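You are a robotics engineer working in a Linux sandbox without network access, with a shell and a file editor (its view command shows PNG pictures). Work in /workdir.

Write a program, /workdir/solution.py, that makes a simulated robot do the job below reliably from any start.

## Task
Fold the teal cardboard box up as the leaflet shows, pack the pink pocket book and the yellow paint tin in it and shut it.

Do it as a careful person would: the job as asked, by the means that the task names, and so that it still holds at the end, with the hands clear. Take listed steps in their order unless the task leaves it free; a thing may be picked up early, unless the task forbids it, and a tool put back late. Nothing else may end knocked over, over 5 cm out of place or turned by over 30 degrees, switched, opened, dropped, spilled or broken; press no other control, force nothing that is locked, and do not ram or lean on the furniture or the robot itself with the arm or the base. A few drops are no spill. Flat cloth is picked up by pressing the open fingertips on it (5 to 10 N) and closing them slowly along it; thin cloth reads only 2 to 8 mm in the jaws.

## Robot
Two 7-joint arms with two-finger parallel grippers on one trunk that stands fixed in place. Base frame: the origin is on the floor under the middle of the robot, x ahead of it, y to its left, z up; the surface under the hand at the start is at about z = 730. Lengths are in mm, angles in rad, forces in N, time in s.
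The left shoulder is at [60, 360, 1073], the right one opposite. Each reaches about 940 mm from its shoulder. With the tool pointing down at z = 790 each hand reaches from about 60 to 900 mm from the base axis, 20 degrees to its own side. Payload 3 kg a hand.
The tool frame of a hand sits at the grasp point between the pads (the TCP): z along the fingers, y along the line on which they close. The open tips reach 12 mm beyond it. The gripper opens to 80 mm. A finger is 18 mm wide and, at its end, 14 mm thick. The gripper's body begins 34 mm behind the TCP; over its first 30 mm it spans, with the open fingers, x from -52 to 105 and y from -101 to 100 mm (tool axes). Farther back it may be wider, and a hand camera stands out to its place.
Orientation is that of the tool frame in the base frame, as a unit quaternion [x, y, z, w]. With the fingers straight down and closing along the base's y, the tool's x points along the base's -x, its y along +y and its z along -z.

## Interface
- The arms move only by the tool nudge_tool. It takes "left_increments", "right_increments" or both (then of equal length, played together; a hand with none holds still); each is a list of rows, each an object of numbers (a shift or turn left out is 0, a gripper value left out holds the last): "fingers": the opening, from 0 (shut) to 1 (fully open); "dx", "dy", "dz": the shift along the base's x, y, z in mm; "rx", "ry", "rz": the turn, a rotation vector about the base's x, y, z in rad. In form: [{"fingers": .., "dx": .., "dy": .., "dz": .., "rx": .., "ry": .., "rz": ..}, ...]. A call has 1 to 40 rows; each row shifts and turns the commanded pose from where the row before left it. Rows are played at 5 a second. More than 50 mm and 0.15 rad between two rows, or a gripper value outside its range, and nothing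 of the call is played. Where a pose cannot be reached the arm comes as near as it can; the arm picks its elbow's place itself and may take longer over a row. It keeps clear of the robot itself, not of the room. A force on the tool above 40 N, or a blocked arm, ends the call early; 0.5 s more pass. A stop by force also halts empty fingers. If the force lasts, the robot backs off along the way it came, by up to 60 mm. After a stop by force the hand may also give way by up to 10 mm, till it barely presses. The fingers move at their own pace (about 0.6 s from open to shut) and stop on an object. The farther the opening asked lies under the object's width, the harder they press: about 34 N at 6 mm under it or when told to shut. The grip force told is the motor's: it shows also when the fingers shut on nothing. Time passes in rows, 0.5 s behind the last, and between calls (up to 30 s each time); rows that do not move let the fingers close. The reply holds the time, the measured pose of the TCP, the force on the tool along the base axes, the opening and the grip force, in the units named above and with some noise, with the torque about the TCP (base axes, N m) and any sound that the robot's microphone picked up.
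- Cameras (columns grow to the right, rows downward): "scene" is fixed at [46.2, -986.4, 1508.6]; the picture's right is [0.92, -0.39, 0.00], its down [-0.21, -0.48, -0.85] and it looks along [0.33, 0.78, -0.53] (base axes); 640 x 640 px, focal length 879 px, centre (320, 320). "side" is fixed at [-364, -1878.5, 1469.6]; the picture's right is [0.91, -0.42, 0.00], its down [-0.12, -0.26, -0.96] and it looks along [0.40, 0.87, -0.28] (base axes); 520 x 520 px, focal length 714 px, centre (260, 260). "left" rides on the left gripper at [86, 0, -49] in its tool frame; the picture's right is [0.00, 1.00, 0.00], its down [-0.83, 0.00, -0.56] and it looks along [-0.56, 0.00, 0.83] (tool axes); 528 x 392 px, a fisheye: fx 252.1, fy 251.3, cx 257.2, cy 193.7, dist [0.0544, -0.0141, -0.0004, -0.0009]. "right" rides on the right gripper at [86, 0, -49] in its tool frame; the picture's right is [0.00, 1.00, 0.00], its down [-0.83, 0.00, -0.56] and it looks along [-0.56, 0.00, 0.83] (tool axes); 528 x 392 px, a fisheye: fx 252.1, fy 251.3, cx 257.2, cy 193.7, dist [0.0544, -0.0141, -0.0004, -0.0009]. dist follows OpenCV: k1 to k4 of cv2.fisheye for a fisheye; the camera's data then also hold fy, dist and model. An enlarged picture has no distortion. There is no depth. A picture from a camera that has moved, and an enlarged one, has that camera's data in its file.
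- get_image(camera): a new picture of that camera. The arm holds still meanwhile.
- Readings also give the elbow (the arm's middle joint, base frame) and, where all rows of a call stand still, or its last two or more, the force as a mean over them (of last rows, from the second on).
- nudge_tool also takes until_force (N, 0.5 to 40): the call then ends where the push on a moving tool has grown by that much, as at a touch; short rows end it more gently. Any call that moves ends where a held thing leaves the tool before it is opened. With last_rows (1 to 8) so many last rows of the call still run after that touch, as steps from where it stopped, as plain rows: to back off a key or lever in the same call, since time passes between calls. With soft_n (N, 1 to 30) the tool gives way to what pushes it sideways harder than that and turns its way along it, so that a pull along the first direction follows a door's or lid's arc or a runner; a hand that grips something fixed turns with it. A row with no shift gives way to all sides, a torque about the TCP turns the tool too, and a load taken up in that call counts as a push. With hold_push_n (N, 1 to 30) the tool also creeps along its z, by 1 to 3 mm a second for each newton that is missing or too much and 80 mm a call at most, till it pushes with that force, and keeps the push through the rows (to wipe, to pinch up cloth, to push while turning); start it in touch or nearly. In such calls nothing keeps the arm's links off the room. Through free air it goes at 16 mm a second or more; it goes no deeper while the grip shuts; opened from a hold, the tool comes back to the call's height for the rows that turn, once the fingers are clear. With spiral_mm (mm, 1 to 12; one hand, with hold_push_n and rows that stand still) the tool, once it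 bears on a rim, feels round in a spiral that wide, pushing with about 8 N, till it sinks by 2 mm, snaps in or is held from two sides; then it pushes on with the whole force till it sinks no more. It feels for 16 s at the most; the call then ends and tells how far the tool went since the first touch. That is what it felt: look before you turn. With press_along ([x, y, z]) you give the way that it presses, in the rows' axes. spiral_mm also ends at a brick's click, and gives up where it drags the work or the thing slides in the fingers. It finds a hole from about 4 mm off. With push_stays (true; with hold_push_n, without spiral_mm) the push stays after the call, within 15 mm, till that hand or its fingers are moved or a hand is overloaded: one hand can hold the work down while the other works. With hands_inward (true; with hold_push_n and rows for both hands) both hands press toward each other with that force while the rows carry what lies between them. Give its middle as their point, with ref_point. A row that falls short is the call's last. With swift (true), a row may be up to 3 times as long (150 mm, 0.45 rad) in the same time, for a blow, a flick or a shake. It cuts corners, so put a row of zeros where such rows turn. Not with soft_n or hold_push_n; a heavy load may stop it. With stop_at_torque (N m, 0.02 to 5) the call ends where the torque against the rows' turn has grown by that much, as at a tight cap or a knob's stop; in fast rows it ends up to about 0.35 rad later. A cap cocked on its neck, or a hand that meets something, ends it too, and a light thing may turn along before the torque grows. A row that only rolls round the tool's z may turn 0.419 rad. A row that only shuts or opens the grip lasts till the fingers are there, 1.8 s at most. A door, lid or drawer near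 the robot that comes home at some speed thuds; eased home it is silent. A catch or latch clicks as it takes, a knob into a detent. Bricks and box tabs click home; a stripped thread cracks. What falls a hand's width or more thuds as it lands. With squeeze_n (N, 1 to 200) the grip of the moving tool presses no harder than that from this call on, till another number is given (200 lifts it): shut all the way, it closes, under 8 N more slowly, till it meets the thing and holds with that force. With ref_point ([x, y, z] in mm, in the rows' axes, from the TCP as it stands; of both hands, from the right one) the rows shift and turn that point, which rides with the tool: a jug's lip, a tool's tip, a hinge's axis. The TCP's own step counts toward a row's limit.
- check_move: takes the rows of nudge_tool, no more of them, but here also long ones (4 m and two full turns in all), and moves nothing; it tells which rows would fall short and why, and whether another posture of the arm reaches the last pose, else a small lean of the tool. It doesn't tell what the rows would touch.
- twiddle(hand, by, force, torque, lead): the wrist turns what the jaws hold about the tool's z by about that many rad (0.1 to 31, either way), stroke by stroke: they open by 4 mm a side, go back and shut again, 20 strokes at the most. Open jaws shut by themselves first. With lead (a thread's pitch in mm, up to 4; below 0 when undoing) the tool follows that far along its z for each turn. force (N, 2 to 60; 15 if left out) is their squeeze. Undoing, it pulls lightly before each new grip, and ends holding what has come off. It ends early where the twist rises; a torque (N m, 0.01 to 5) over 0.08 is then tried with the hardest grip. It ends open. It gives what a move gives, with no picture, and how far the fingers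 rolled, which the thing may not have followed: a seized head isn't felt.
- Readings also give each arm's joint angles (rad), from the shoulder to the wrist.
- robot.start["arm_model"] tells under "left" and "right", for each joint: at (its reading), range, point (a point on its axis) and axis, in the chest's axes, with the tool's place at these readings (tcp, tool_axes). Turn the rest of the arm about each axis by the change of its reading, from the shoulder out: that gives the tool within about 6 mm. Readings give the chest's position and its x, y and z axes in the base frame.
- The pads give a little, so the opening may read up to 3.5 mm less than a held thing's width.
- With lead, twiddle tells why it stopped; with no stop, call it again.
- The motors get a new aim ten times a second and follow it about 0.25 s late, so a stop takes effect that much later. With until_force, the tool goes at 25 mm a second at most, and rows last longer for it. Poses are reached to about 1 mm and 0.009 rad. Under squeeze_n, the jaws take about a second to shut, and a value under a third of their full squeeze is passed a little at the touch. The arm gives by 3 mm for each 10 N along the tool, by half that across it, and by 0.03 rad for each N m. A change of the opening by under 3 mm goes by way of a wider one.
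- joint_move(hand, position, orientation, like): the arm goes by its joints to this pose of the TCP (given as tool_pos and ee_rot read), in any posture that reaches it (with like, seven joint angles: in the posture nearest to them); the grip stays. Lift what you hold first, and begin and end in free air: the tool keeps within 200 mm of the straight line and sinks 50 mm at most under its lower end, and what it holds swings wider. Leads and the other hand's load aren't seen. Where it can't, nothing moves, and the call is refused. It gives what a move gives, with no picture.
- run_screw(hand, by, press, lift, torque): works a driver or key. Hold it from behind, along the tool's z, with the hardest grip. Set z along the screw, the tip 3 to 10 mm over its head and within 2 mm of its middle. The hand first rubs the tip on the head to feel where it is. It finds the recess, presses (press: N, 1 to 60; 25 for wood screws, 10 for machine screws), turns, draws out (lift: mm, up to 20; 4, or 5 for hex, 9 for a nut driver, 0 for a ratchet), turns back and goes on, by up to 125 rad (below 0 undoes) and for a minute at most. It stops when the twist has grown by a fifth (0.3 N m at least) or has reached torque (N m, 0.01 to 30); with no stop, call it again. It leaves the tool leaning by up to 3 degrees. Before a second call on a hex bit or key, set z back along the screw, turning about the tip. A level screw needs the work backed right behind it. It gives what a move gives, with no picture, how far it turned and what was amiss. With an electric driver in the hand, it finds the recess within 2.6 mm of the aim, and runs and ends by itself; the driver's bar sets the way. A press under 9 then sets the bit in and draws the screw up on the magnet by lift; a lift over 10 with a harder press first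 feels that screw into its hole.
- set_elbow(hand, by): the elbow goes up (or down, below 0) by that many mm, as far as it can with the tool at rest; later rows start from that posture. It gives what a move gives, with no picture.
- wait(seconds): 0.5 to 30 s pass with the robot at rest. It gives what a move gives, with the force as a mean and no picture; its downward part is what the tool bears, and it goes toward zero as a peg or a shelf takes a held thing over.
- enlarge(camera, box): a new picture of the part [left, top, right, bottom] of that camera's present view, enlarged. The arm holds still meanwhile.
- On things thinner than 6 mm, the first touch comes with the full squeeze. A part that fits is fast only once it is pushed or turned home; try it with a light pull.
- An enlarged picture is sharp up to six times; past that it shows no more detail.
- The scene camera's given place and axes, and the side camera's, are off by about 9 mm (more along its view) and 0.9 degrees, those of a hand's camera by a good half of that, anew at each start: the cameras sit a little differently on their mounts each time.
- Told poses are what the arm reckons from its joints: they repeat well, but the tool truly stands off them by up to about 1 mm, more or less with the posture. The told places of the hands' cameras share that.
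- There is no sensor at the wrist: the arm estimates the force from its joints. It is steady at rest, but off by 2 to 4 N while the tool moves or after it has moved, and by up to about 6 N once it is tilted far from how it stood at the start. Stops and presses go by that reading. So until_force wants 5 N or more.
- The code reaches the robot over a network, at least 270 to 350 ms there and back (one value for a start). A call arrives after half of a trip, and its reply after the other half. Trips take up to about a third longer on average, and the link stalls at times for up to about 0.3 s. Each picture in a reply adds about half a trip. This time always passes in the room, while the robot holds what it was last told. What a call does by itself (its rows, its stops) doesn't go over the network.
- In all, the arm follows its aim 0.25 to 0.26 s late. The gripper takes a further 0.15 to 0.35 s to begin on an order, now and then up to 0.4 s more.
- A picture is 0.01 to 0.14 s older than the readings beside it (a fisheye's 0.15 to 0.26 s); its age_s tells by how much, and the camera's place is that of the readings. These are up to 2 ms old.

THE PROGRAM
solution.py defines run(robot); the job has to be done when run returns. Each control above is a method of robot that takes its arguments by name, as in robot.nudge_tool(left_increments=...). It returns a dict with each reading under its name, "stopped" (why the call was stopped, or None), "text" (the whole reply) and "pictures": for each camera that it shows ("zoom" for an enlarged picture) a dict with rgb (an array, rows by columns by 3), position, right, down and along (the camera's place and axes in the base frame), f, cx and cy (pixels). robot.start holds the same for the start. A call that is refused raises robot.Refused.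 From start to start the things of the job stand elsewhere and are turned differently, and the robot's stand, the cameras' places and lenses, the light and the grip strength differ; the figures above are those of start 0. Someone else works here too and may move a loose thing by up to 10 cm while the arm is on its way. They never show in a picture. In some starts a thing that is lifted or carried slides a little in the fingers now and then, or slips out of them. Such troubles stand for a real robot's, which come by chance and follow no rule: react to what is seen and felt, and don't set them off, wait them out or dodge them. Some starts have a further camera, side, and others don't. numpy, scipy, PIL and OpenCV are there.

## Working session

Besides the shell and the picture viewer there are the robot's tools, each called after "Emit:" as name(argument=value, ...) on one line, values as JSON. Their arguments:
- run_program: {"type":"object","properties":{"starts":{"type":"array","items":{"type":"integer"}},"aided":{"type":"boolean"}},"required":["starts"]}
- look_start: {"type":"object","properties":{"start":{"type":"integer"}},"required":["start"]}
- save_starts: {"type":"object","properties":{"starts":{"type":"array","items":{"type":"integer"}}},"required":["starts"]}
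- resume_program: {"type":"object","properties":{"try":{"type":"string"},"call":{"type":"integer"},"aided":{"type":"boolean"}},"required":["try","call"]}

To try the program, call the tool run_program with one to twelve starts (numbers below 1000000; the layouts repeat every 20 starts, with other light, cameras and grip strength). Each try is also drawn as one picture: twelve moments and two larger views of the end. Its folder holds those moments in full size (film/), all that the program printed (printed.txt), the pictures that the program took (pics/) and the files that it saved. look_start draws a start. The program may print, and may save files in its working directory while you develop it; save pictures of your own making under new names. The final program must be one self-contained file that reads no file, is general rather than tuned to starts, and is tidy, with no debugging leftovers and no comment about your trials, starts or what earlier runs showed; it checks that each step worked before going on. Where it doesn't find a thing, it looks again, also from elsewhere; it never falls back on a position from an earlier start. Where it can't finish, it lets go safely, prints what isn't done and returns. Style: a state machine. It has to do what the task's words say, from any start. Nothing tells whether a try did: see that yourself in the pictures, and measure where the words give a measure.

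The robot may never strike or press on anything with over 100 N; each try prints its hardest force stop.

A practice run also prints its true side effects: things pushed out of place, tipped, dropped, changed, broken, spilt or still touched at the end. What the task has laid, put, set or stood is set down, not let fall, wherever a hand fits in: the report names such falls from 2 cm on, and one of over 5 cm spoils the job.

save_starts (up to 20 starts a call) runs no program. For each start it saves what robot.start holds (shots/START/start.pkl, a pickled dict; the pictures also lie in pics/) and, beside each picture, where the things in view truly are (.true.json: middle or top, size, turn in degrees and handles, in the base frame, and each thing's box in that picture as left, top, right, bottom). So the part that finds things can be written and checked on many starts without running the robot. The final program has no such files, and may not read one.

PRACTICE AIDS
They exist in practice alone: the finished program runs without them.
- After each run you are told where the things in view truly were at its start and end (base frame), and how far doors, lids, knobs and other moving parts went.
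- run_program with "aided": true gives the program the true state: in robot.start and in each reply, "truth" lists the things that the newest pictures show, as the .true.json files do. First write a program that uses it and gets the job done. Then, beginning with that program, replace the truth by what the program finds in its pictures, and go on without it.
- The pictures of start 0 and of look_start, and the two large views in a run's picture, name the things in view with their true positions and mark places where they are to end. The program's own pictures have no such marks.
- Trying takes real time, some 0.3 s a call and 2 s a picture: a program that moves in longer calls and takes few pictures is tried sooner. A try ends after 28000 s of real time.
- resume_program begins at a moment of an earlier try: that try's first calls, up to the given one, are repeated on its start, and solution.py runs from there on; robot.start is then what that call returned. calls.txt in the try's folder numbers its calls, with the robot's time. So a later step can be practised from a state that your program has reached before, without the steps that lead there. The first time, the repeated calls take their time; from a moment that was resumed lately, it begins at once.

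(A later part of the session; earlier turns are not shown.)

```bash
cd /workdir && cat p/h_job.py
```

```text
# ---------------------------------------------------------------- the job

class State(Enum):
    SURVEY = 'find the box'
    INSPECT = 'see how far the box is folded'
    PLACE = 'lay the box square'
    SIDE = 'fold a side wall up'
    EAR = 'fold an ear in'
    ROLL = 'fold the front wall over the ears'
    LATCH = 'press the tabs of the front wall home'
    WING = 'fold a wing of the lid up'
    FLAP = 'fold the flap of the lid up'
    FIND = 'pack'
    SLIDE = 'slide'
    CARRY = 'carry'
    SHUT = 'shut the lid'
    DONE = 'done'


Step = namedtuple('Step', 'state subject', defaults=((),))
ATTEMPTS = {State.SURVEY: 8, State.INSPECT: 60, State.FIND: 25, State.SLIDE: 12, State.CARRY: 8, State.PLACE: 8}
FRONT_WALL, LID = ('front', 'top', 'inner'), ('back', 'lid')


def describe(step):
    return ' the '.join([step.state.value] + [part.name for part in step.subject if isinstance(part, Item)])


class Job:
    """The state machine. Each state does one step and names the next; INSPECT and FIND check the work."""

    def __init__(self, robot):
        self.arms = Arms(robot)
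        self.box = self.table = None
        self.outcomes = [{}]        # how the last step may have left the folds, the hoped-for way first
        self.tops = {}              # how far each panel was last pushed over
        self.spots, self.packed = {}, set()
        self.attempts = Counter()

    def run(self, step=Step(State.SURVEY)):
        while step.state is not State.DONE:
            self.attempts[step] += 1
            if self.attempts[step] > ATTEMPTS.get(step.state, 5):
                return self.give_up(step)
            try:
                step = getattr(self, step.state.name.lower())(*step.subject) or Step(State.INSPECT)
            except (Trouble, self.arms.robot.Refused) as trouble:
                print(f'Could not {describe(step)}: {trouble}. Looking again.')
                step = Step(State.INSPECT if self.box and step.state is not State.INSPECT else State.SURVEY)
        print('The box is folded, packed and shut.')

    def give_up(self, step):
        with suppress(Trouble, self.arms.robot.Refused):
            self.let_go(120)
        steps = [step] + ([rest for rest, done in self.checklist() if not done] if self.box else [])
        print('Not done:', '; '.join(dict.fromkeys(map(describe, steps))) + '.')

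    # ---- looking and deciding

    def let_go(self, height=75):
        """Open hands that pinch, and lift both off the work."""
        arms = self.arms
        widths = {hand: arms.aimed(hand).width or min(80, arms.measured(hand).width + 22) for hand in (FRONT, BACK)}
        arms.go({hand: [arms.shifted(hand, 0, width=width)] * 4
                 for hand, width in widths.items() if not arms.aimed(hand).width})
        arms.go({hand: arms.rise(hand, height) for hand in widths if arms.aimed(hand).place[2] < height - 5})

    def stand(self, poses):
        """Bring the hands through free air to these poses, turning each wrist the way its range allows."""
        self.let_go(self.headroom() + 25)
        ways = {}
        for hand, pose in poses.items():
            bearings = [wrap(hand * np.degrees(np.arctan2(axes[1, 0], axes[0, 0])) - 140) + 140
                        for axes in (self.arms.aimed(hand).axes, pose.axes)]
            ways[hand] = [pose._replace(axes=aim(hand * angle)) for angle in (bearings[0], np.mean(bearings))] + [pose]
        self.arms.go(ways)

    def headroom(self):
        """How high the box may stand."""
        if self.box and any('back' in outcome for outcome in self.outcomes):
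            return 235
        return self.box.corners()[:, 2].max(initial=TABLE_Z + WALL_TOP) - TABLE_Z if self.box else WALL_TOP

    def overlook(self, box):
        """Pictures of the box from above its two ends."""
        self.arms.frame = box.changed({'yaw': box['yaw'] - wrap(box['yaw'], 180),
                                       'y': max(box['y'], work_pose(box, self.table)['y'] - 15)})
        height = max(170, self.headroom() + 35)
        self.stand({hand: Pose(vec(0, 50 + 160 * hand, height), abreast(hand, 0), 80) for hand in (FRONT, BACK)})
        return self.arms.views()

    def survey(self):
        arms = self.arms
        arms.frame = ROOM
        x = 330 + 90 * ((self.attempts[Step(State.SURVEY)] - 1) % 2)
        self.stand({hand: Pose(vec(x, 190 * hand, 350), aim(180, 12), 80) for hand in (RIGHT, LEFT)})
        views = arms.views()
        if self.box:
            yaws = self.box['yaw'] + np.arange(-60, 61, 3)
            found = [search_box(views, self.box.changed(outcome), yaws) for outcome in (self.outcomes[0], {})]
        else:
            found = [search_box(views, ROOM, range(-180, 180, 3))]
            self.table = survey_table(views)
        if not (any(found) and self.table):
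            raise Trouble('it is not in view')
        box = max((fit_box(views, box, POSE_DOUBT) for box in found if box), key=lambda fit: fit[1])[0]
        self.box = box if self.box else self.calibrate(box, views)
        for item in (BOOK, TIN):
            spots = [spot for view in views if (spot := locate(view, item, self.table))]
            self.spots[item] = max(spots, key=lambda spot: spot.whole, default=None)

    def calibrate(self, box, views):
        """Find how the cameras sit on the hands, from pictures of the flat blank taken far and near."""
        arms = self.arms
        views += self.overlook(box)
        x = min(0, self.table.leaflet[:, 0].min(initial=np.inf) - 120 - box['x'])
        arms.go({hand: [Pose(vec(x - 10 + 30 * hand, 90 * hand, 110), abreast(hand), 80)] for hand in (FRONT, BACK)})
        views += arms.views()
        mounts = dict(arms.mounts)
        box, share = fit_box(views, box, POSE_DOUBT, mounts, (16, 12, 7, 4, 2))
        if share < 0.7:
            raise Trouble('the pictures of it do not agree')
        arms.mounts, self.table = mounts, survey_table(views[:4]) or self.table
        return box

    def inspect(self):
        views = self.overlook(self.box)
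        moved = {name for outcome in self.outcomes for name in outcome}
        doubt = {**POSE_DOUBT, **{name: 10 if name in moved else 2 for name in PANELS
                                  if name in moved or self.box[name]}}
        box = fit_box(views, self.box.changed(self.outcomes[0]), doubt, reaches=(18, 10, 5))[0]
        box = likeliest(views, [box] + [box.changed(outcome) for outcome in self.outcomes[1:]])
        box, share = fit_box(views, box, doubt, reaches=(6, 3, 2))
        if share < 0.5:
            raise Trouble('it is not where it was')
        self.box = self.arms.frame = box
        self.outcomes = [{}]
        if box['back'] < 15:
            self.packed = {item for item in self.packed
                           if any((spot := locate(view, item, self.table)) and in_box(spot, box) for view in views)}
        return next((step for step, done in self.checklist() if not done), Step(State.DONE))

    def folds(self):
        """The folding steps in their order, each with whether the box shows it done."""
        box = self.box
        rolled = sum(box[name] for name in FRONT_WALL) > 245
        yield Step(State.SIDE, (NEAR,)), rolled or box['side', NEAR] > 30
        for side in (FAR, NEAR):
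            yield Step(State.SIDE, (side,)), rolled or box['side', side] > 79
        for side, end in (FAR, FRONT), (FAR, BACK), (NEAR, BACK), (NEAR, FRONT):
            yield Step(State.EAR, (side, end)), (rolled and end == FRONT) or box['ear', side, end] > 78
        yield Step(State.ROLL), rolled
        yield Step(State.LATCH), rolled and (self.arms.clicks > 1 or self.attempts[Step(State.LATCH)] > 1)
        for side in (NEAR, FAR):
            yield Step(State.WING, (side,)), box['back'] > 15 or box['wing', side] > 90.5
        yield Step(State.FLAP), box['back'] > 15 or box['flap'] > 70

    def folded(self):
        return all(done for _, done in self.folds())

    def checklist(self):
        box, goal = self.box, work_pose(self.box, self.table)
        if not self.folded():
            for item, spot in self.spots.items():
                yield Step(State.FIND, (item,)), not (spot and in_the_way(item, spot, goal))
            yield Step(State.PLACE), distance(box, goal) < (20 if box['side', NEAR] > 10 else 9)
        yield from self.folds()
        for item in (BOOK, TIN):
            yield Step(State.FIND, (item,)), item in self.packed
        yield Step(State.SHUT), box['back'] > 80 and box['back'] + box['lid'] > 175

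    def approach(self, ways):
        """Bring the hands over the box, and make sure that it has not been moved meanwhile."""
        self.arms.go(ways)
        box, share = fit_box(self.arms.views(), self.box, POSE_DOUBT, reaches=(8, 4))
        if share < 0.2 or distance(box, self.box) > 5:
            raise Trouble('the box has moved')

    def expect(self, names, hoped, others):
        self.outcomes = [dict(zip(names, np.atleast_1d(angles))) for angles in [hoped, *others]]

    def top(self, panel, usual, rest):
        """How far to push a panel over for it to rest at that angle; farther if it fell short before."""
        short = rest - self.box[panel]
        again = panel in self.tops and short < 20
        self.tops[panel] = min(self.tops[panel] + short / SPRING_BACK, usual + 8) if again else usual
        self.expect([panel], rest, range(0, 106, 6))
        return self.tops[panel]

    # ---- folding

    def place(self):
        box, goal = self.box, work_pose(self.box, self.table)
        ys = {FRONT: 160, BACK: 250} if box['side', NEAR] > 10 else {FRONT: -60, BACK: 115}
        tips = {hand: Tip(abreast(hand, 10), AJAR) for hand in ys}
        self.approach({hand: [tips[hand].at((0, y, 90))] for hand, y in ys.items()})
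        self.arms.go({hand: tips[hand].land((0, y, CARD), 3.5) for hand, y in ys.items()})
        shift, angle = box.from_base(goal.origin), box.mirror * (goal['yaw'] - box['yaw'])
        self.arms.go({hand: dragging(self.arms.aimed(hand), 0, shift, angle) for hand in ys})
        self.box = goal

    def crease(self, panel, **manner):
        """Hold the box down, and raise the panel if it lies flat. Gives its crease and its angle."""
        crease = Crease(self.arms, panel)
        self.approach(crease.hover())
        crease.hold()
        if self.box[panel] > 15:
            return crease, self.box[panel]
        self.expect([panel], 0, range(6, 50, 6))
        if not crease.pick(**manner) and panel != 'front':
            raise Trouble('the finger slid off its edge')
        return crease, 24

    def side(self, side):
        panel = 'side', side
        if self.box['side', -side] > 65:
            crease, start = Crease(self.arms, panel), self.box[panel]
            self.approach({**crease.hover(), -crease.hand: [wall_grip(-crease.hand, -side, 62, 26)]})
            grip_wall(self.arms, -crease.hand, -side)
            self.arms.go({-crease.hand: [self.arms.shifted(-crease.hand, -4 * Z, 2)]})
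        else:
            crease, start = self.crease(panel)
        if self.box['side', -side] < 15:
            self.expect([panel], 48, range(0, 70, 6))
            crease.fold(start, 96, 0)
        else:
            crease.fold(start, self.top(panel, 152, 85), 10)

    def ear(self, side, end):
        self.approach({end: [ear_finger(side, end, -15, 62, 8)], -end: [wall_grip(-end, side, 62, 26)]})
        grip_wall(self.arms, -end, side)
        fold_ear(self.arms, side, end, self.top(('ear', side, end), 155, 86))

    def roll(self):
        crease, start = self.crease('front', top=45, preloads=(3.5, 6))
        self.expect(FRONT_WALL, (90, 90, 90), [(angle, 0, 0) for angle in range(0, 70, 4)]
                    + [(angle, curl, curl) for angle in range(45, 90, 6) for curl in range(15, 90, 10)])
        roll_front(self.arms, crease, 14)

    def latch(self):
        self.approach({FRONT: [Tip(aim(180), 0).at((0, -73, 90))]})
        self.expect(FRONT_WALL, (90, 90, 90), [(angle, curl, curl) for angle in (50, 65, 80) for curl in (45, 60, 75)])
        latch_front(self.arms)

    def wing(self, side):
        crease, start = self.crease(('wing', side))
        crease.fold(start, self.top(('wing', side), 163, 94), 6)

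    def flap(self):
        crease, start = self.crease('flap')
        crease.tip = Tip(aim(180, -6, 6), AJAR).flank(-Y)
        crease.fold(start, self.top('flap', 135, 78), 6)

    def shut(self):
        arms, brace = self.arms, Tip(abreast(FRONT, 18), 78, MIDDLE)
        self.approach({FRONT: [brace.at((96, -80, 85))]})
        arms.go({FRONT: brace.land((96, -75.2, WALL_TOP + 1), 7)})
        self.expect(LID, (89, 91), [(back, lid) for back in range(0, 91, 4) for lid in (0, 45)]
                    + [(back, lid) for back in (55, 70, 88) for lid in range(30, 91, 3)])
        if self.box['back'] < 15:
            lift_lid(arms)
        swing_lid(arms)
        tuck_flap(arms)

    # ---- packing

    def neighbour(self, item):
        """Points that cover the other item."""
        other = TIN if item is BOOK else BOOK
        return footprint(other, self.spots[other]) if self.spots[other] else np.empty((0, 3))

    def sight(self, item):
        """Look for the item with the left hand's camera, noting the other item too if it shows."""
        view = self.arms.view(LEFT)
        for thing in (BOOK, TIN):
            spot = locate(view, thing, self.table)
            if spot and np.isfinite(self.box.cast(spot.place + 10 * Z, -Z[None])[0]):
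                spot = locate(view, thing, self.table, CARD)
            if thing is item or spot and spot.whole:
                self.spots[thing] = spot
        return self.spots[item]

    def search(self, item):
        """Look down from over the place where the item was last seen, then from over the rest of the table."""
        arms, table = self.arms, self.table
        arms.frame = ROOM
        self.stand({RIGHT: Pose(vec(420, table.right + 100, 420), abreast(RIGHT, 0), 80)})
        places = [vec(table.near + x, y) for y in (table.left, 150, -50) for x in (140, 320)]
        spot = self.spots[item]
        for attempt in range(9):
            x, y = spot.place[:2] + (20 * attempt, 0) if spot and attempt < 3 else places.pop(0) if places else (450, 0)
            place = vec(x, min(y, table.left - HAND_REACH - 20), self.headroom() + 130)
            self.stand({LEFT: Pose(place, aim(180), 80)})
            spot = self.sight(item)
            if spot and spot.whole:
                return spot
        raise Trouble('it is not in view')

    def find(self, item):
        spot = self.search(item)
        if not self.folded():
            return in_the_way(item, spot, work_pose(self.box, self.table)) and Step(State.SLIDE, (item,))
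        if in_slot(item, spot, self.box):
            self.packed.add(item)
            return TIN not in self.packed and Step(State.FIND, (TIN,))
        handy = not in_box(spot, self.box) and graspable(item, spot, self.box, self.table, self.neighbour(item))
        return Step(State.CARRY if handy else State.SLIDE, (item,))

    def close_in(self, item, tip):
        """Hover over the item and measure it from there. Gives None if it has been moved meanwhile."""
        before = self.spots[item]
        self.stand({LEFT: tip.at(ROOM.from_base(before.place) + 95 * Z, width=80)})
        spot = self.sight(item)
        stayed = spot and spot.whole and np.linalg.norm(spot.place - before.place) < 8
        return spot if stayed and abs(wrap(spot.yaw - before.yaw, 180)) < 5 else None

    def slide(self, item):
        arms, box, spot = self.arms, self.box, self.spots[item]
        if spot.place[1] > self.table.left - HAND_REACH:
            tip = Tip(aim(270), 10)
            self.stand({LEFT: arms.aimed(LEFT)._replace(axes=tip.axes)})
        else:
            tip = Tip(aim(bearing(spot.place, spot.yaw + 90)), 44)
        if spot := self.close_in(item, tip):
            if in_box(spot, box) and self.folded():
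                goal = slot(item, box)
            else:
                goal = free_spot(item, spot, work_pose(box, self.table), self.table, self.neighbour(item))
            place = ROOM.from_base(spot.place)
            arms.go({LEFT: tip.land(place + item.height * Z, 3.5)})
            self.spots[item] = goal
            arms.go({LEFT: dragging(arms.aimed(LEFT), place, goal.place - spot.place, wrap(goal.yaw - spot.yaw, 180))})
            if spot.place[1] > self.table.left - HAND_REACH:
                self.let_go()
        return Step(State.FIND, (item,))

    def carry(self, item):
        arms, spot = self.arms, self.spots[item]
        tip = Tip(aim(bearing(spot.place, spot.yaw)), 0)
        if spot := self.close_in(item, tip):
            place, opening = ROOM.from_base(spot.place), item.width + 16
            grip, lifted = place + GRIP_HEIGHT * Z, vec(*place[:2], CARRY_HEIGHT + GRIP_HEIGHT)
            arms.go({LEFT: [tip.at(grip + 25 * Z, 25, opening), tip.at(grip, 6, opening)] + [tip.at(grip)] * 4})
            if not holds(arms, LEFT, item):
                raise Trouble('it is not between the fingers')
            arms.go({LEFT: [tip.at(lifted, 12)]})
            try:
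                self.stow(item)
            except Trouble:
                if holds(arms, LEFT, item):
                    arms.go({LEFT: arms.rise(LEFT, lifted[2] + TIP) + [tip.at(lifted, 25)]})
                    set_down(arms, LEFT, item, tip, place)
                raise
        return Step(State.FIND, (item,))

    def stow(self, item):
        tip = Tip(aim(180 + wrap(self.box['yaw'], 180)), 0)
        landing = ROOM.from_base(self.box.to_base(vec(0, LANDINGS[item], CARD)))
        self.approach({LEFT: [tip.at((*landing[:2], CARRY_HEIGHT + GRIP_HEIGHT), 25)]})
        if not holds(self.arms, LEFT, item):
            raise Trouble('it slipped out of the fingers')
        set_down(self.arms, LEFT, item, tip, landing)
        self.spots[item] = slot(item, self.box)


def run(robot):
    Job(robot).run()
```

```bash
cd /workdir && cat p/c_view.py p/d_room.py; cat dev.py build.py
```

```text
# ---------------------------------------------------------------- pictures

class View:
    """A picture of a hand camera, with the hand's pose and the correction of the camera's mount."""

    def __init__(self, arm, picture, hand, mount):
        self.arm, self.picture, self.hand = arm, picture, hand
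        self.rgb = cv2.GaussianBlur(picture['rgb'].astype(np.float32), (0, 0), 0.6)
        red, green, blue = np.moveaxis(self.rgb, -1, 0)
        self.cyan = (green + blue) / 2 - 0.76 * red
        self.teal = ((np.minimum(green, blue) > 1.4 * red + 4)
                     & (blue > 0.7 * green) & (green > 0.7 * blue))
        self.remount(mount)

    def remount(self, mount):
        told = np.stack([self.picture[key] for key in ('right', 'down', 'along')], 1)
        self.eye = self.picture['position'] + told @ mount[:3]
        self.axes = told @ cv2.Rodrigues(np.radians(mount[3:]))[0]

    def project(self, points):
        local = (points - self.eye) @ self.axes
        radius = np.hypot(local[..., 0], local[..., 1]) + 1e-9
        angle = np.minimum(np.arctan2(radius, local[..., 2]), 1.5)
        bent = angle * np.polyval([*self.picture['dist'][::-1], 1], angle ** 2)
        centre = vec(self.picture['cx'], self.picture['cy']) - 0.5
        focal = vec(self.picture['f'], self.picture['fy'])
        return local[..., :2] * (bent / radius)[..., None] * focal + centre

    def sees(self, points, margin=4):
        """Which points lie in the picture and are not behind the camera's own hand."""
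        rays = points - self.eye
        pixels = self.project(points)
        seen = np.all((pixels > 4) & (pixels < vec(*self.teal.shape[::-1]) - 5), -1)
        seen &= rays @ self.axes[:, 2] > cos(59) * np.linalg.norm(rays, axis=-1)
        eye, rays = (self.eye - self.hand.place) @ self.hand.axes, rays @ self.hand.axes
        for plane in (10, -10):
            reach = (plane - eye[0]) / np.minimum(rays[..., 0], -1e-6)
            across = np.abs(eye[1] + reach * rays[..., 1]) - self.hand.width / 2
            along = eye[2] + reach * rays[..., 2]
            finger = (along < 13 + margin) & (across > -margin) & (across < 20 + margin - along / 3)
            seen &= ~(finger | (along < -28))
        return seen

    def sample(self, image, pixels):
        return map_coordinates(image.astype(np.float32), [pixels[..., 1], pixels[..., 0]],
                               order=1, mode='nearest')

    def colours(self, points):
        pixels = self.project(points)
        return np.stack([self.sample(self.rgb[..., i], pixels) for i in range(3)])


class Outline:
    """Points on the rims of the box's teal faces in one view, and the edges found near them."""

    def __init__(self, view, box, reach):
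        self.view = view
        frames = box.frames()
        owner, flat, outward = [], [], []
        for index, (name, panel) in enumerate(PANELS.items()):
            axes, shift = frames[name]
            for face in (-1, 1):
                owner += [index] * len(panel.rim)
                flat.append(panel.rim + face * CARD / 2 * Z)
                outward.append(np.cross(panel.rim_normals, Z) @ axes.T)
        self.owner, self.flat = np.array(owner), np.concatenate(flat)
        points = self.points(frames)
        rays = points - view.eye
        aside = np.cross(rays, np.concatenate(outward))
        aside *= 0.5 / np.linalg.norm(aside, axis=1, keepdims=True)
        depths, teals = zip(*(box.cast(view.eye, rays + way * aside) for way in (1, -1)))
        aside *= np.where(teals[0], -1, 1)[:, None]
        keep = (teals[0] != teals[1]) & (np.minimum(*depths) > 0.97) & view.sees(points)
        pixels = view.project(points)
        normals = view.project(points + aside) - pixels
        scale = np.linalg.norm(normals, axis=1, keepdims=True) + 1e-9
        keep &= ~box.cast(view.eye, rays + aside / scale * 1.8)[1]
        keep &= box.cast(view.eye, rays - aside / scale * 2.5)[1]
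        self.expected = self.owner[keep]
        self.normals = (normals / scale)[keep]
        self.targets, found = self.search(pixels[keep], self.normals, reach)
        self.owner, self.flat = self.owner[keep][found], self.flat[keep][found]
        self.normals, self.targets = self.normals[found], self.targets[found]

    def search(self, pixels, normals, reach):
        """Where along each normal the teal falls off most sharply, and whether it does at all."""
        steps = np.arange(-reach - 2, reach + 2.1, 0.5)
        cyan = self.view.sample(self.view.cyan, pixels[:, None] + steps[:, None] * normals[:, None])
        teal = self.view.sample(self.view.teal, pixels[:, None] + steps[:, None] * normals[:, None])
        fall = cyan[:, 2:-4] - cyan[:, 4:-2]
        before, middle, after = fall[:, :-2], fall[:, 1:-1], fall[:, 2:]
        share = 1 - np.maximum(np.minimum(cyan[:, 6:-2], cyan[:, 8:]), 0) / np.maximum(cyan[:, :-8], 1)
        edge = (middle >= before) & (middle > after) & (teal[:, :-8] > 0.5) & (share > 0.4)
        best = np.argmax(edge * (share + 1 - 0.4 * np.abs(steps[4:-4]) / reach), 1)
        at = np.arange(len(pixels)), best
        peak = 0.25 * (after[at] - before[at]) / (2 * middle[at] - before[at] - after[at] + 1e-9)
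        return pixels + (steps[4:-4][best] + peak)[:, None] * normals, edge[at]

    def points(self, frames):
        axes, shifts = (np.array([frames[name][i] for name in PANELS]) for i in (0, 1))
        return np.einsum('nij,nj->ni', axes[self.owner], self.flat) + shifts[self.owner]

    def errors(self, frames):
        return np.sum((self.view.project(self.points(frames)) - self.targets) * self.normals, 1)


MOUNT_DOUBT = vec(6, 6, 6, 0.5, 0.5, 0.5)
POSE_DOUBT = {'x': 20, 'y': 20, 'yaw': 10}


def fit_box(views, box, doubt, mounts=None, reaches=(12, 7, 4, 2)):
    """Fit the entries of the box named in doubt, and the cameras' mounts if they are given.

    Gives the box and the share of its expected outline that the pictures bear out.
    """
    names, arms = list(doubt), list(mounts or ())
    prior = np.r_[[box[name] for name in names], np.zeros(len(MOUNT_DOUBT) * len(arms))]
    spread = np.r_[list(doubt.values()), np.tile(MOUNT_DOUBT, len(arms))]
    values = np.concatenate([prior[:len(names)]] + [mounts[arm] for arm in arms])

    def adopt(values):
        if arms:
            mounts.update(zip(arms, values[len(names):].reshape(len(arms), -1)))
            for view in views:
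                view.remount(mounts[view.arm])
        return box.changed(zip(names, values))

    def misfit(values, outlines, scale):
        frames = adopt(values).frames()
        errors = np.concatenate([outline.errors(frames) for outline in outlines]) / scale
        return np.r_[np.sign(errors) * np.sqrt(np.log1p(errors ** 2)) * scale, (values - prior) / spread]

    for reach in reaches:
        outlines = [Outline(view, adopt(values), reach) for view in views]
        values = least_squares(misfit, values, x_scale=spread, args=(outlines, reach / 4),
                               max_nfev=12, xtol=1e-6, ftol=1e-4).x
    box = adopt(values)
    agreed = sum(np.sum(np.abs(outline.errors(box.frames())) < 1.2) for outline in outlines)
    return box, agreed / max(30, sum(len(outline.expected) for outline in outlines))


def likeliest(views, boxes):
    """The box whose outline the pictures bear out best."""
    def support(box):
        outlines = [Outline(view, box, 3) for view in views]
        return sum(len(outline.owner) - 0.5 * len(outline.expected) for outline in outlines)
    return max(boxes, key=support)


# ---------------------------------------------------------------- things on the table

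CELL = 3
Table = namedtuple('Table', 'near right left leaflet')
Item = namedtuple('Item', 'name length width height colour')
Spot = namedtuple('Spot', 'place yaw whole')


def pink(red, green, blue):
    return (green < 0.75 * red - 3) & (blue > 1.02 * green)


def yellow(red, green, blue):
    return (blue < 0.52 * green - 3) & (green > 0.78 * red) & (green < 1.1 * red)


BOOK = Item('pocket book', 110, 54, 21, pink)
TIN = Item('paint tin', 100, 48, 19, yellow)


def lattice(xs, ys, z=0):
    return np.stack(np.meshgrid(xs, ys, [z], indexing='ij'), -1)[:, :, 0]


GRID = lattice(np.arange(120, 1020, CELL), np.arange(-420, 660, CELL), TABLE_Z)


def largest_patch(mask, operation, size):
    mask = cv2.morphologyEx(mask.astype(np.uint8), operation, np.ones((size, size), np.uint8))
    _, labels = cv2.connectedComponents(mask)
    return labels == 1 + np.argmax(np.bincount(labels.ravel(), minlength=2)[1:])


def search_box(views, box, yaws):
    """Rough pose of the box, by matching its footprint to a map of the table; or None."""
    points = GRID + CARD * Z
    votes = sum(view.sees(points) * (2 * view.sample(view.teal, view.project(points)) - 1)
                for view in views)
    half = 320 // CELL
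    votes = np.pad(np.clip(votes, -1, 1), half).astype(np.float32)
    best, found = 0.6, None
    for yaw in yaws:
        frames = box.changed({'x': 0, 'y': 0, 'yaw': yaw}).frames()
        shape = np.zeros((2 * half + 1, 2 * half + 1), np.float32)
        for name, panel in PANELS.items():
            corners = (panel.corners @ frames[name][0].T + frames[name][1])[:, 1::-1] / CELL + half
            cv2.fillConvexPoly(shape, np.round(corners).astype(np.int32), 1)
        _, score, _, (column, row) = cv2.minMaxLoc(cv2.matchTemplate(votes, shape, cv2.TM_CCORR))
        if score / shape.sum() > best:
            best = score / shape.sum()
            found = box.changed({'x': GRID[row, column, 0], 'y': GRID[row, column, 1], 'yaw': yaw})
    return found


def span(share, places):
    """The ends of the stretch over which most of the map shows the table."""
    total = np.cumsum(share - 0.75)
    last = np.argmax(total - np.minimum.accumulate(total))
    return places[np.argmin(total[:last + 1])] + CELL, places[last]


def survey_table(views):
    """The table's edges, and points along the foot of the leaflet that stands on it; or None."""
    bare, covered, paper = np.zeros((3, *GRID.shape[:2]), bool)
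    for view in views:
        red, green, blue = (cv2.GaussianBlur(part, (0, 0), 1) + 1 for part in view.colours(GRID))
        tint, seen = np.log(np.stack([green / red, blue / green], -1)), view.sees(GRID)
        wood = seen & np.all(np.abs(tint - (-0.07, -0.35)) < (0.13, 0.17), -1)
        if wood.any():
            tint -= np.median(tint[wood], 0)
            bare |= seen & np.all(np.abs(tint) < (0.05, 0.12), -1)
            covered |= seen & (np.all(tint > (0.25, 0.15), -1) | pink(red, green, blue) | yellow(red, green, blue))
            paper |= seen & np.all(np.abs(tint - (0.12, 0.32)) < (0.12, 0.16), -1)
    xs, ys = GRID[:, 0, 0], GRID[0, :, 1]
    top = largest_patch(bare | covered, cv2.MORPH_CLOSE, 5)
    near, _ = span(top[:, np.abs(ys - 100) < 350].mean(1), xs)
    right, left = span(top[np.abs(xs - near - 150) <= 150].mean(0), ys)
    if left - right < 600:
        return None
    paper &= ~bare & (xs[:, None] > near + 250) & (ys > right) & (ys < left - 60)
    paper = largest_patch(paper, cv2.MORPH_OPEN, 3)
    columns = np.flatnonzero(paper.any(0))
    foot = GRID[paper.argmax(0)[columns], columns]
    return Table(near, right, left, foot[foot[:, 0] < foot[:, 0].min(initial=np.inf) + 110])


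def locate(view, item, table, level=0):
    """Where the item lies on a surface at that height, and whether all its top shows; or None."""
    def patch(points, gap):
        mask = item.colour(*view.colours(points)) & view.sees(points, margin=0)
        mask &= (points[..., 0] > table.near - 30) & (points[..., 1] > table.right + 10)
        return points[largest_patch(mask, cv2.MORPH_CLOSE, gap)]

    rough = patch(GRID + (level + item.height) * Z, 5)
    if len(rough) * CELL ** 2 < 0.15 * item.length * item.width:
        return None
    fine = patch(rough.mean(0) + lattice(np.arange(-90, 90), np.arange(-90, 90)), 15)
    middle, size, yaw = cv2.minAreaRect(fine[:, :2].astype(np.float32))
    if size[0] < size[1]:
        size, yaw = size[::-1], yaw + 90
    place, axes = vec(*middle, TABLE_Z + level), turn(Z, yaw)[:, :2]
    true_size = vec(item.length, item.width)
    excess, eye = size - true_size, (view.eye - place) @ axes
    flanks = np.sign(eye) * (np.abs(eye) > true_size / 2) * np.maximum(excess, 0)
    return Spot(place - axes @ flanks / 2, yaw, bool(np.all((excess > -7) & (excess < 16))))


def footprint(item, spot, margin=0):
    """Points that cover the item where it lies."""
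    length, width = item.length / 2 + margin, item.width / 2 + margin
    points = lattice(np.linspace(-length, length, 9), np.linspace(-width, width, 5))
    return spot.place + points.reshape(-1, 3) @ turn(Z, spot.yaw).T


# ================================================================ development harness
import pickle,base64,time,traceback,builtins
np.set_printoptions(precision=1,suppress=True,linewidth=220)
LOG=open('log.txt','w');TRACE=open('trace.pkl','wb');STATES=open('states.pkl','wb')
def log(*a): builtins.print(*a,file=LOG,flush=True)
def print(*a): log('!!',*a)
def short(n): return n[:2] if isinstance(n,str) else n[0][0]+''.join('NF'[(n[1]+1)//2])+(''.join('fb'[(n[2]+1)//2]) if len(n)>2 else '')
def truebox(T):
    T={k.replace('teal cardboard box','').strip() or 'box':v for k,v in T.items()}
    if 'box' not in T: return None
    b=T['box'];M={'left side':(-81.5,0),'right side':(81.5,0),'front wall':(0,-76.6),'back wall':(0,76.7)}
    if abs(T.get('back wall',{}).get('now',9))<2:
        M['lid']=(0,124.6)
        if abs(T.get('lid',{}).get('now',9))<2: M['lid flap']=(0,267.6)
    if abs(T.get('front wall',{}).get('now',9))<1: M['wall top']=(0,-124.6);M['inner wall']=(0,-131.3)
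    a=np.array([0j]+[complex(*M[k]) for k in M if k in T]);q=np.array([complex(*b['centre'][:2])]+[complex(*T[k]['pivot'][:2]) for k in M if k in T])
    e=np.sum((q-q.mean())*np.conj(a-a.mean()))+3000*np.exp(1j*np.radians(b['yaw']));e/=abs(e);o=q.mean()-e*a.mean()
    st={'x':o.real,'y':o.imag,'yaw':np.degrees(np.angle(e))};m=1 if e.real>0 else -1
    N={'front wall':'front','wall top':'top','inner wall':'inner','back wall':'back','lid':'lid','lid flap':'flap'}
    for w,s in(('left',-m),('right',m)): N.update({w+' side':('side',s),w+' front ear':('ear',s,-1),w+' back ear':('ear',s,1),w+' lid wing':('wing',s)})
    for k,n in N.items():
        if k in T: st[n]=T[k]['now']
    st['tilt']=b['tilt'];st['z']=b['centre'][2]-731
    return st
class Halt(BaseException): pass
class Spy:
    def __init__(s,robot):
        s.robot=robot;s.start=robot.start;s.Refused=robot.Refused;s.n=N0;s.T={};s.tb={};s.shown={};s.job=None;s.note(robot.start)
    def note(s,r):
        T={t['name']:t for t in r.get('truth',[])};s.T.update(T);s.tb.update(truebox(T) or {})
    def __getattr__(s,name):
        def call(**k):
            r=getattr(s.robot,name)(**k);s.n+=1;s.note(r);A=s.job.arms
            pickle.dump((name,k,{**{a:b for a,b in r.items() if a!='pictures'},'n':s.n}),TRACE);TRACE.flush()
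            if name in('nudge_tool','wait','set_elbow','joint_move'):
                A.readings.update(r);o='  %d'%s.n
                for h in(FRONT,BACK):
                    if A.arm(h)+'_increments' in k or np.abs(A.force(h)).max()>5:
                        o+=' %s%s e%s F%s w%.0f'%('fb'[h>0],np.round(A.measured(h).place).astype(int),A.measured(h).place-A.aimed(h).place,np.round(A.force(h)).astype(int),A.measured(h).width)
                ch={n:v for n,v in s.tb.items() if abs(v-s.shown.get(n,0))>.9};s.shown.update(ch)
                ex=[l for l in r['text'].split('\n') if not l.startswith(('left_','right_','left joints','right joints','clock','chest','head','stops so','hardest','taken'))]
                log(re.sub(r'\[ +','[',re.sub(r'(?<=\S)  +',' ',o)),'|',*['%s=%.0f'%(short(n),v) for n,v in ch.items()],*['## '+l[:170] for l in ex if l])
            return r
        return call
def plain(o):
    if isinstance(o,Item): return ('@item',o.name)
    if isinstance(o,State): return ('@state',o.name)
    if isinstance(o,Box): return ('@box',o.state)
    if isinstance(o,tuple) and hasattr(o,'_fields'): return ('@nt',type(o).__name__,tuple(map(plain,o)))
    if isinstance(o,dict): return type(o)({plain(k):plain(v) for k,v in o.items()})
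    if isinstance(o,(list,tuple,set)): return type(o)(map(plain,o))
    return o
def unplain(o):
    if isinstance(o,tuple) and o and isinstance(o[0],str) and o[0][0]=='@':
        return {'@item':lambda:BOOK if o[1]==BOOK.name else TIN,'@state':lambda:State[o[1]],'@box':lambda:Box(o[1]),'@nt':lambda:globals()[o[1]](*map(unplain,o[2]))}[o[0]]()
    if isinstance(o,dict): return type(o)({unplain(k):unplain(v) for k,v in o.items()})
    if isinstance(o,(list,tuple,set)): return type(o)(map(unplain,o))
    return o
_fit=fit_box
def fit_box(views,box,doubt,*a,**k):
    t=time.process_time();b,share=_fit(views,box,doubt,*a,**k)
    log('    fit %d share %.2f moved %.1f (%.1fs)'%(len(doubt),share,distance(b,box),time.process_time()-t));return b,share
def snap(job,tag,cam='scene',at=(0,0,20),half=150):
    from PIL import Image
    A=job.arms;c=A.call('get_image',camera=cam)['pictures'][cam];d=job.box.to_base(vec(*at))-c['position'];z=d@c['along']
    k=half*c['f']/z;W=c['rgb'].shape[1];u=np.clip(d@c['right']/z*c['f']+c['cx'],k,W-k);v=np.clip(d@c['down']/z*c['f']+c['cy'],k,W-k)
    Image.fromarray(A.call('enlarge',camera=cam,box=[int(u-k),int(v-k),int(u+k),int(v+k)])['pictures']['zoom']['rgb']).save('s%03d_%s.png'%(A.robot.n,tag))
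def run(robot):
    global JOB
    spy=Spy(robot);step=Step(State.SURVEY)
    if SAVED:
        step,J,A=unplain(pickle.loads(base64.b64decode(SAVED)));spy.start={**A['readings'],**robot.start}
    JOB=job=spy.job=Job(spy)
    if SAVED: vars(job).update(J);vars(job.arms).update(A);job.attempts[step]-=1
    def wrapped(state):
        f=getattr(job,state.name.lower())
        def g(*a):
            A={k:v for k,v in vars(job.arms).items() if k!='robot'};A['readings']={k:v for k,v in A['readings'].items() if k not in('pictures','truth')}
            pickle.dump((spy.n,plain((Step(state,a),{k:v for k,v in vars(job).items() if k!='arms' and not callable(v)},A))),STATES);STATES.flush()
            log('== %d t=%.0f %s %s'%(spy.n,job.arms.readings['clock'],state.name,[getattr(x,'name',x) for x in a] or ''))
            if state.name in UNTIL or (state.name not in('INSPECT','FIND') and job.attempts[Step(state,a)]>LIMIT+(state.name in('SIDE','SLIDE','PLACE'))): raise Halt
            r=f(*a);b=job.box
            if state.name in('INSPECT','SURVEY'):
                T=spy.tb
                log('   seen',*['%s=%.1f'%(short(n),v)+('(%+.1f)'%wrap(v-T[n]) if n in T and abs(wrap(v-T[n]))>(.6 if n in('x','y','yaw') else 1.5) else '') for n,v in b.state.items() if v or abs(T.get(n,0))>2],'elb',np.round(vec(*job.arms.readings['left_elbow'])[1]),np.round(vec(*job.arms.readings['right_elbow'])[1]))
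                if state.name=='SURVEY': log('   table',job.table[:3],'foot',job.table.leaflet[:,0].min(initial=999),'goal',work_pose(b,job.table).origin,[(s and (s.place[:2],round(s.yaw),s.whole)) for s in job.spots.values()])
            if state.name=='FIND':
                s=job.spots[a[0]];t=spy.T.get({BOOK:'pink ',TIN:'yellow '}[a[0]]+a[0].name)
                log('   spot',s.place,'in box',b.from_base(s.place),'yaw %.1f'%wrap(s.yaw-b['yaw'],180),t and ('err',s.place[:2]-t['centre'][:2],round(wrap(s.yaw-t['yaw'],180),1),t['tilt']))
            return r
        setattr(job,state.name.lower(),g)
    for state in State:
        if state is not State.DONE: wrapped(state)
    try:
        if 'experiment' in globals(): experiment(job)
        else: job.run(step)
    except Halt: log('halted')
    except Exception: log(traceback.format_exc())
"""build.py [final] [from=RUN:CALL] [until=STATE,..] [limit=n] [x=file]"""
import sys,glob,pickle,base64
o=dict(a.split('=') if '=' in a else (a,1) for a in sys.argv[1:])
s=''.join(open(f).read() for f in sorted(glob.glob('/workdir/p/*.py')))
if 'final' not in o:
    saved=None;n=0
    if 'from' in o:
        d,n=o['from'].split(':');n=int(n);f=open(glob.glob('/workdir/runs/%s*'%d if '_' not in d else '/workdir/runs/'+d)[0]+'/states.pkl','rb')
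        try:
            while True:
                k,st=pickle.load(f)
                if k==n: saved=base64.b64encode(pickle.dumps(st)).decode()
        except EOFError: pass
        assert saved
    s+='\nSAVED=%r\nN0=%d\nUNTIL=%r\nLIMIT=%s\n'%(saved,n,o.get('until','').split(','),o.get('limit',9))+open('/workdir/dev.py').read()
    if 'x' in o: s+=open('/workdir/src/%s.py'%o['x']).read()
open('/workdir/solution.py','w').write(s);compile(s,'solution.py','exec')
```

```bash
cd /workdir && cat s.sh c.sh sw.sh; echo; cat mock.py; echo; cat sw2.py swlib.py; ls runs | tail -8; ls src
```

```text
#!/bin/bash
# s.sh RUNGLOB : summary of the logs
cd /workdir; for d in runs/$1*; do echo "#### $d $(tail -1 $d/calls.txt)"; grep -E '^==|^!!|##|^   (seen|table|spot)|^halted|Error|^  File' $d/log.txt | grep -v '^==.*INSPECT' | python3 -c "
import sys,re
last={}
for l in sys.stdin:
    l=l.rstrip()
    if l.startswith('   seen'):
        o=[]
        for k,v,e in re.findall(r'(\w+)=(-?[\d.]+)(\([^)]*\))?',l):
            if e or abs(float(v)-last.get(k,0))>2: o.append('%s=%.0f%s'%(k,float(v),e));last[k]=float(v)
        print(' ->',*o,end='')
    elif l.startswith('=='): print('\n'+re.sub(r' t=\d+|, ',' ',l[3:]),end='')
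    elif '##' in l: print('\n   ',l.split()[0],l[l.index('##'):][:150],end='')
    else: print('\n'+l[:200],end='')
print()"; done
#!/bin/bash
# c.sh RUN from to : the log between two calls
cd /workdir; awk -v a=$2 -v b=$3 '/^  [0-9]/{n=$1} n>=a && n<=b' runs/$1/log.txt | cut -c1-${W:-230}
cd /workdir; Q=$1; for a in "375 -30 1;380 30 -1" "460 -60 1;480 30 -1" "590 -60 1;540 30 -1"; do (python3 swivel.py ${a%;*} "$Q" $2 > tmp/m1.txt & python3 swivel.py ${a#*;} "$Q" $2 > tmp/m2.txt; wait); cat tmp/m1.txt tmp/m2.txt; done

"""dry run of the job with ideal perception: Python errors, reach and arm gaps. mock.py x0 mirror [gap]"""
import sys,os,pickle,glob,numpy as np
sys.path.insert(0,'/workdir')
import kin,clear
from scipy.spatial.transform import Rotation as Rot
for f in sorted(glob.glob('/workdir/p/*.py')): exec(compile(open(f).read(),f,'exec'))
x0,mir=float(sys.argv[1]),int(sys.argv[2]);GAP=float(sys.argv[3]) if len(sys.argv)>3 else 12
st=pickle.load(open('/workdir/shots/16/start.pkl','rb'))
class R:
    class Refused(Exception): pass
    def __init__(s): s.start=st;s.s={k:v for k,v in st.items() if k!='pictures'};s.s.update(text='',stopped=None);s.t=0;s.n=0;s.out=[]
    def nudge_tool(s,**k):
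        n=max(len(k.get(h+'_increments',[])) for h in('left','right'));best=(999,);s.n+=1;bad=set()
        for i in range(n):
            for h in('left','right'):
                if h+'_increments' not in k: continue
                w=k[h+'_increments'][i];d=[w[a] for a in('dx','dy','dz')];r=[w[a] for a in('rx','ry','rz')]
                assert np.linalg.norm(d)<50 and np.linalg.norm(r)<.15
                s.s[h+'_tool_pos']=np.array(s.s[h+'_tool_pos'])+d
                Q=Rot.from_rotvec(r)*Rot.from_quat(s.s[h+'_ee_rot']);s.s[h+'_ee_rot']=Q.as_quat()
                s.s[h+'_width']=80*w['fingers'] or s.shut
                s.s[h+'_joint angles'],e=kin.ik(h,s.s[h+'_joint angles'],s.s[h+'_tool_pos'],Q.as_matrix())
                if e>2e-3: bad.add(h)
            if i%3==2 or i==n-1: best=min(best,clear.gap(s.s['left_joint angles'],s.s['left_width'],s.s['right_joint angles'],s.s['right_width'])+(i+1,n))
        if bad: s.out.append('c%d %s unreachable'%(s.n,bad))
        if best[0]<GAP: s.out.append('c%d %.0f %s/%s @%d/%d'%(s.n,*best))
        s.t+=.9+.2*n
        return dict(s.s)
    def wait(s,seconds): s.t+=seconds;return dict(s.s)
r=R();job=Job(r);r.shut=3
job.box=Box({'x':x0+30,'y':0,'yaw':20 if mir>0 else 160});job.table=Table(x0-160,-310,542,np.array([[x0+225.,y,730] for y in range(-150,200,10)]))
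job.spots={BOOK:Spot(vec(x0-20,465,730),-47,True),TIN:Spot(vec(x0+110,350,730),100,True)}
Arms.view=lambda s,h:None
def fit_box(views,box,*a,**k): return box,1
def likeliest(v,b): return b[0]
def locate(v,item,*a): return job.spots[item]
def search_box(v,b,y): return b
_p=Crease.pick;Crease.pick=lambda s,**k:_p(s,**k) or True
def wrapped(state):
    f=getattr(job,state.name.lower())
    def g(*a):
        r.n=0;r.out=[];r.shut=a[0].width if state.name=='CARRY' else 3
        if state.name=='LATCH': job.arms.clicks=2
        o=f(*a)
        if r.out: print(state.name,[getattr(x,'name',x) for x in a],'; '.join(r.out))
        return o
    setattr(job,state.name.lower(),g)
for state in State:
    if state is not State.DONE: wrapped(state)
job.run();print('%.0f s'%r.t,sum(job.attempts.values()),'steps')

"""gap per step against the bearing (from straight back, + outward) of each wrist's offset at hover"""
import os
exec(open('/workdir/swlib.py').read().replace("y0=float(argv[2])","exec(os.environ.get('X',''));y0=float(argv[2])"))
from scipy.spatial.distance import cdist as cd
GR=[float(x) for x in argv[4].split(',')]
ARM=[n for n in clear.cloud('left',np.zeros(7),0)[1]];K=np.array([n in('elbow','fore','bulge','l6','wrist','pilot') for n in ARM])
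def ikl(h,q,p,R,W=np.ones(7)):
    q2,e=kin.ik(h,q,p,R,W=W,it=12);m=np.minimum(q2-kin.LO,kin.HI-q2)<1e-3
    return kin.ik(h,q2,p,R,W=W*~m,it=20) if e>1e-3 else (q2,e)
def track(h,t,P):
    p,R=pose(P[0][1],h);sg=1 if h=='left' else -1;a=np.arctan2(360-sg*p[1],p[0]-60);cam=np.degrees(np.arctan2(R[1,0],R[0,0]))
    c=np.radians(wrap(180-sg*cam-60)+60);q=np.array([a,.4,0,2.3,0,.5,a-c])
    far=p+(420-np.hypot(p[0]-60,p[1]-360*sg))*vec(np.cos(a),-sg*np.sin(a),0);R0=aim(cam);rv=Rot.from_matrix(R@R0.T).as_rotvec()
    q,e=kin.ik(h,q,far,R0,it=50)
    for u in np.linspace(0,1,16): q[6]=a+(np.radians(t)-a)*min(1,1.6*u)-c;q,e=kin.ik(h,q,far+(p-far)*u,Rot.from_rotvec(rv*u*u).as_matrix()@R0,W=np.r_[np.ones(6),0],it=20)
    C=[];el=-1e3
    for n,s in P:
        q,e2=ikl(h,q,*pose(s,h));e=max(e,e2);el=max(el,sg*kin.frames(h,q)[3][1,3]);C.append(clear.cloud(h,q,s[h+'_width'])[0])
    return C,e<2e-3,el
def gp(a,b):
    return min((cd(a[K,:3],b[:,:3])-a[K,3:]-b[:,3]).min(),(cd(a[~K,:3],b[K,:3])-a[~K,3:]-b[K,3]).min())
print('x0',x0,'y0',y0,'m',mir,'blocks left / cols right',GR)
for name,P in STEPS:
    P=P[max(i for i,(n,s) in enumerate(P) if n==1):]
    L=[track('left',g,P) for g in GR];Rr=[track('right',g,P) for g in GR]
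    print('%-6s'%name,' | '.join('e%3.0f:'%l[2]+''.join('%4.0f'%min(map(gp,l[0],rr[0])) if rr[1] else '   x' for rr in Rr) if l[1] else 'x' for l in L),'r',*[int(rr[2]) if rr[1] else 'x' for rr in Rr],flush=True)
"""per step: least arm gap and joint margin, from a look posture with given first joints. swivel.py x0 y0 mirror 'q1l,q1r;..' [states]"""
import sys,numpy as np
argv=sys.argv;sys.argv=['',argv[1],argv[3],'-999']
src=open('/workdir/mock.py').read()
exec(src[:src.index('def wrapped')])
y0=float(argv[2]);PATH=[]
def work_pose(box,table): return box.changed({'x':x0,'y':y0,'yaw':0 if mir>0 else 180})
job.box=work_pose(job.box,0);job.packed={BOOK,TIN};job.spots={i:slot(i,job.box) for i in job.packed}
def in_the_way(*a): return False
def nudge(**k):
    s=r;n=max(len(k.get(h+'_increments',[])) for h in('left','right'));s.n+=1
    for i in range(n):
        for h in('left','right'):
            if h+'_increments' not in k: continue
            w=k[h+'_increments'][i];s.s[h+'_tool_pos']=np.array(s.s[h+'_tool_pos'])+[w[a] for a in('dx','dy','dz')]
            s.s[h+'_ee_rot']=(Rot.from_rotvec([w[a] for a in('rx','ry','rz')])*Rot.from_quat(s.s[h+'_ee_rot'])).as_quat();s.s[h+'_width']=80*w['fingers'] or s.shut
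        if i%4==3 or i==n-1: PATH.append((s.n,dict(s.s)))
    return dict(s.s)
r.nudge_tool=nudge;STEPS=[]
def wrapped(state):
    f=getattr(job,state.name.lower())
    def g(*a):
        r.n=0;PATH[:]=[(0,dict(r.s))]
        if state.name=='LATCH': job.arms.clicks=2
        o=f(*a)
        if state.name not in('INSPECT','SURVEY') and (len(argv)<6 or state.name in argv[5]): STEPS.append((state.name[:4]+''.join('-+'[x>0] for x in a),list(PATH)))
        return o
    setattr(job,state.name.lower(),g)
for state in State:
    if state is not State.DONE: wrapped(state)
import io,contextlib
with contextlib.redirect_stdout(io.StringIO()): job.run()
def pose(s,h): return np.array(s[h+'_tool_pos']),Rot.from_quat(s[h+'_ee_rot']).as_matrix()
064_start7
064_start8
064_start9
065_start16
066_start0
066_start12
066_start13
066_start16
e1.py
e10.py
e11.py
e12.py
e13.py
e14.py
e15.py
e16.py
e17.py
e18.py
e19.py
e2.py
e20.py
e21.py
e22.py
e23.py
e24.py
e25.py
e26.py
e3.py
e4.py
e5.py
e6.py
e7.py
e8.py
e9.py
s1.py
s2.py
s3.py
s4.py
s5.py
xlib.py
ylib.py
```

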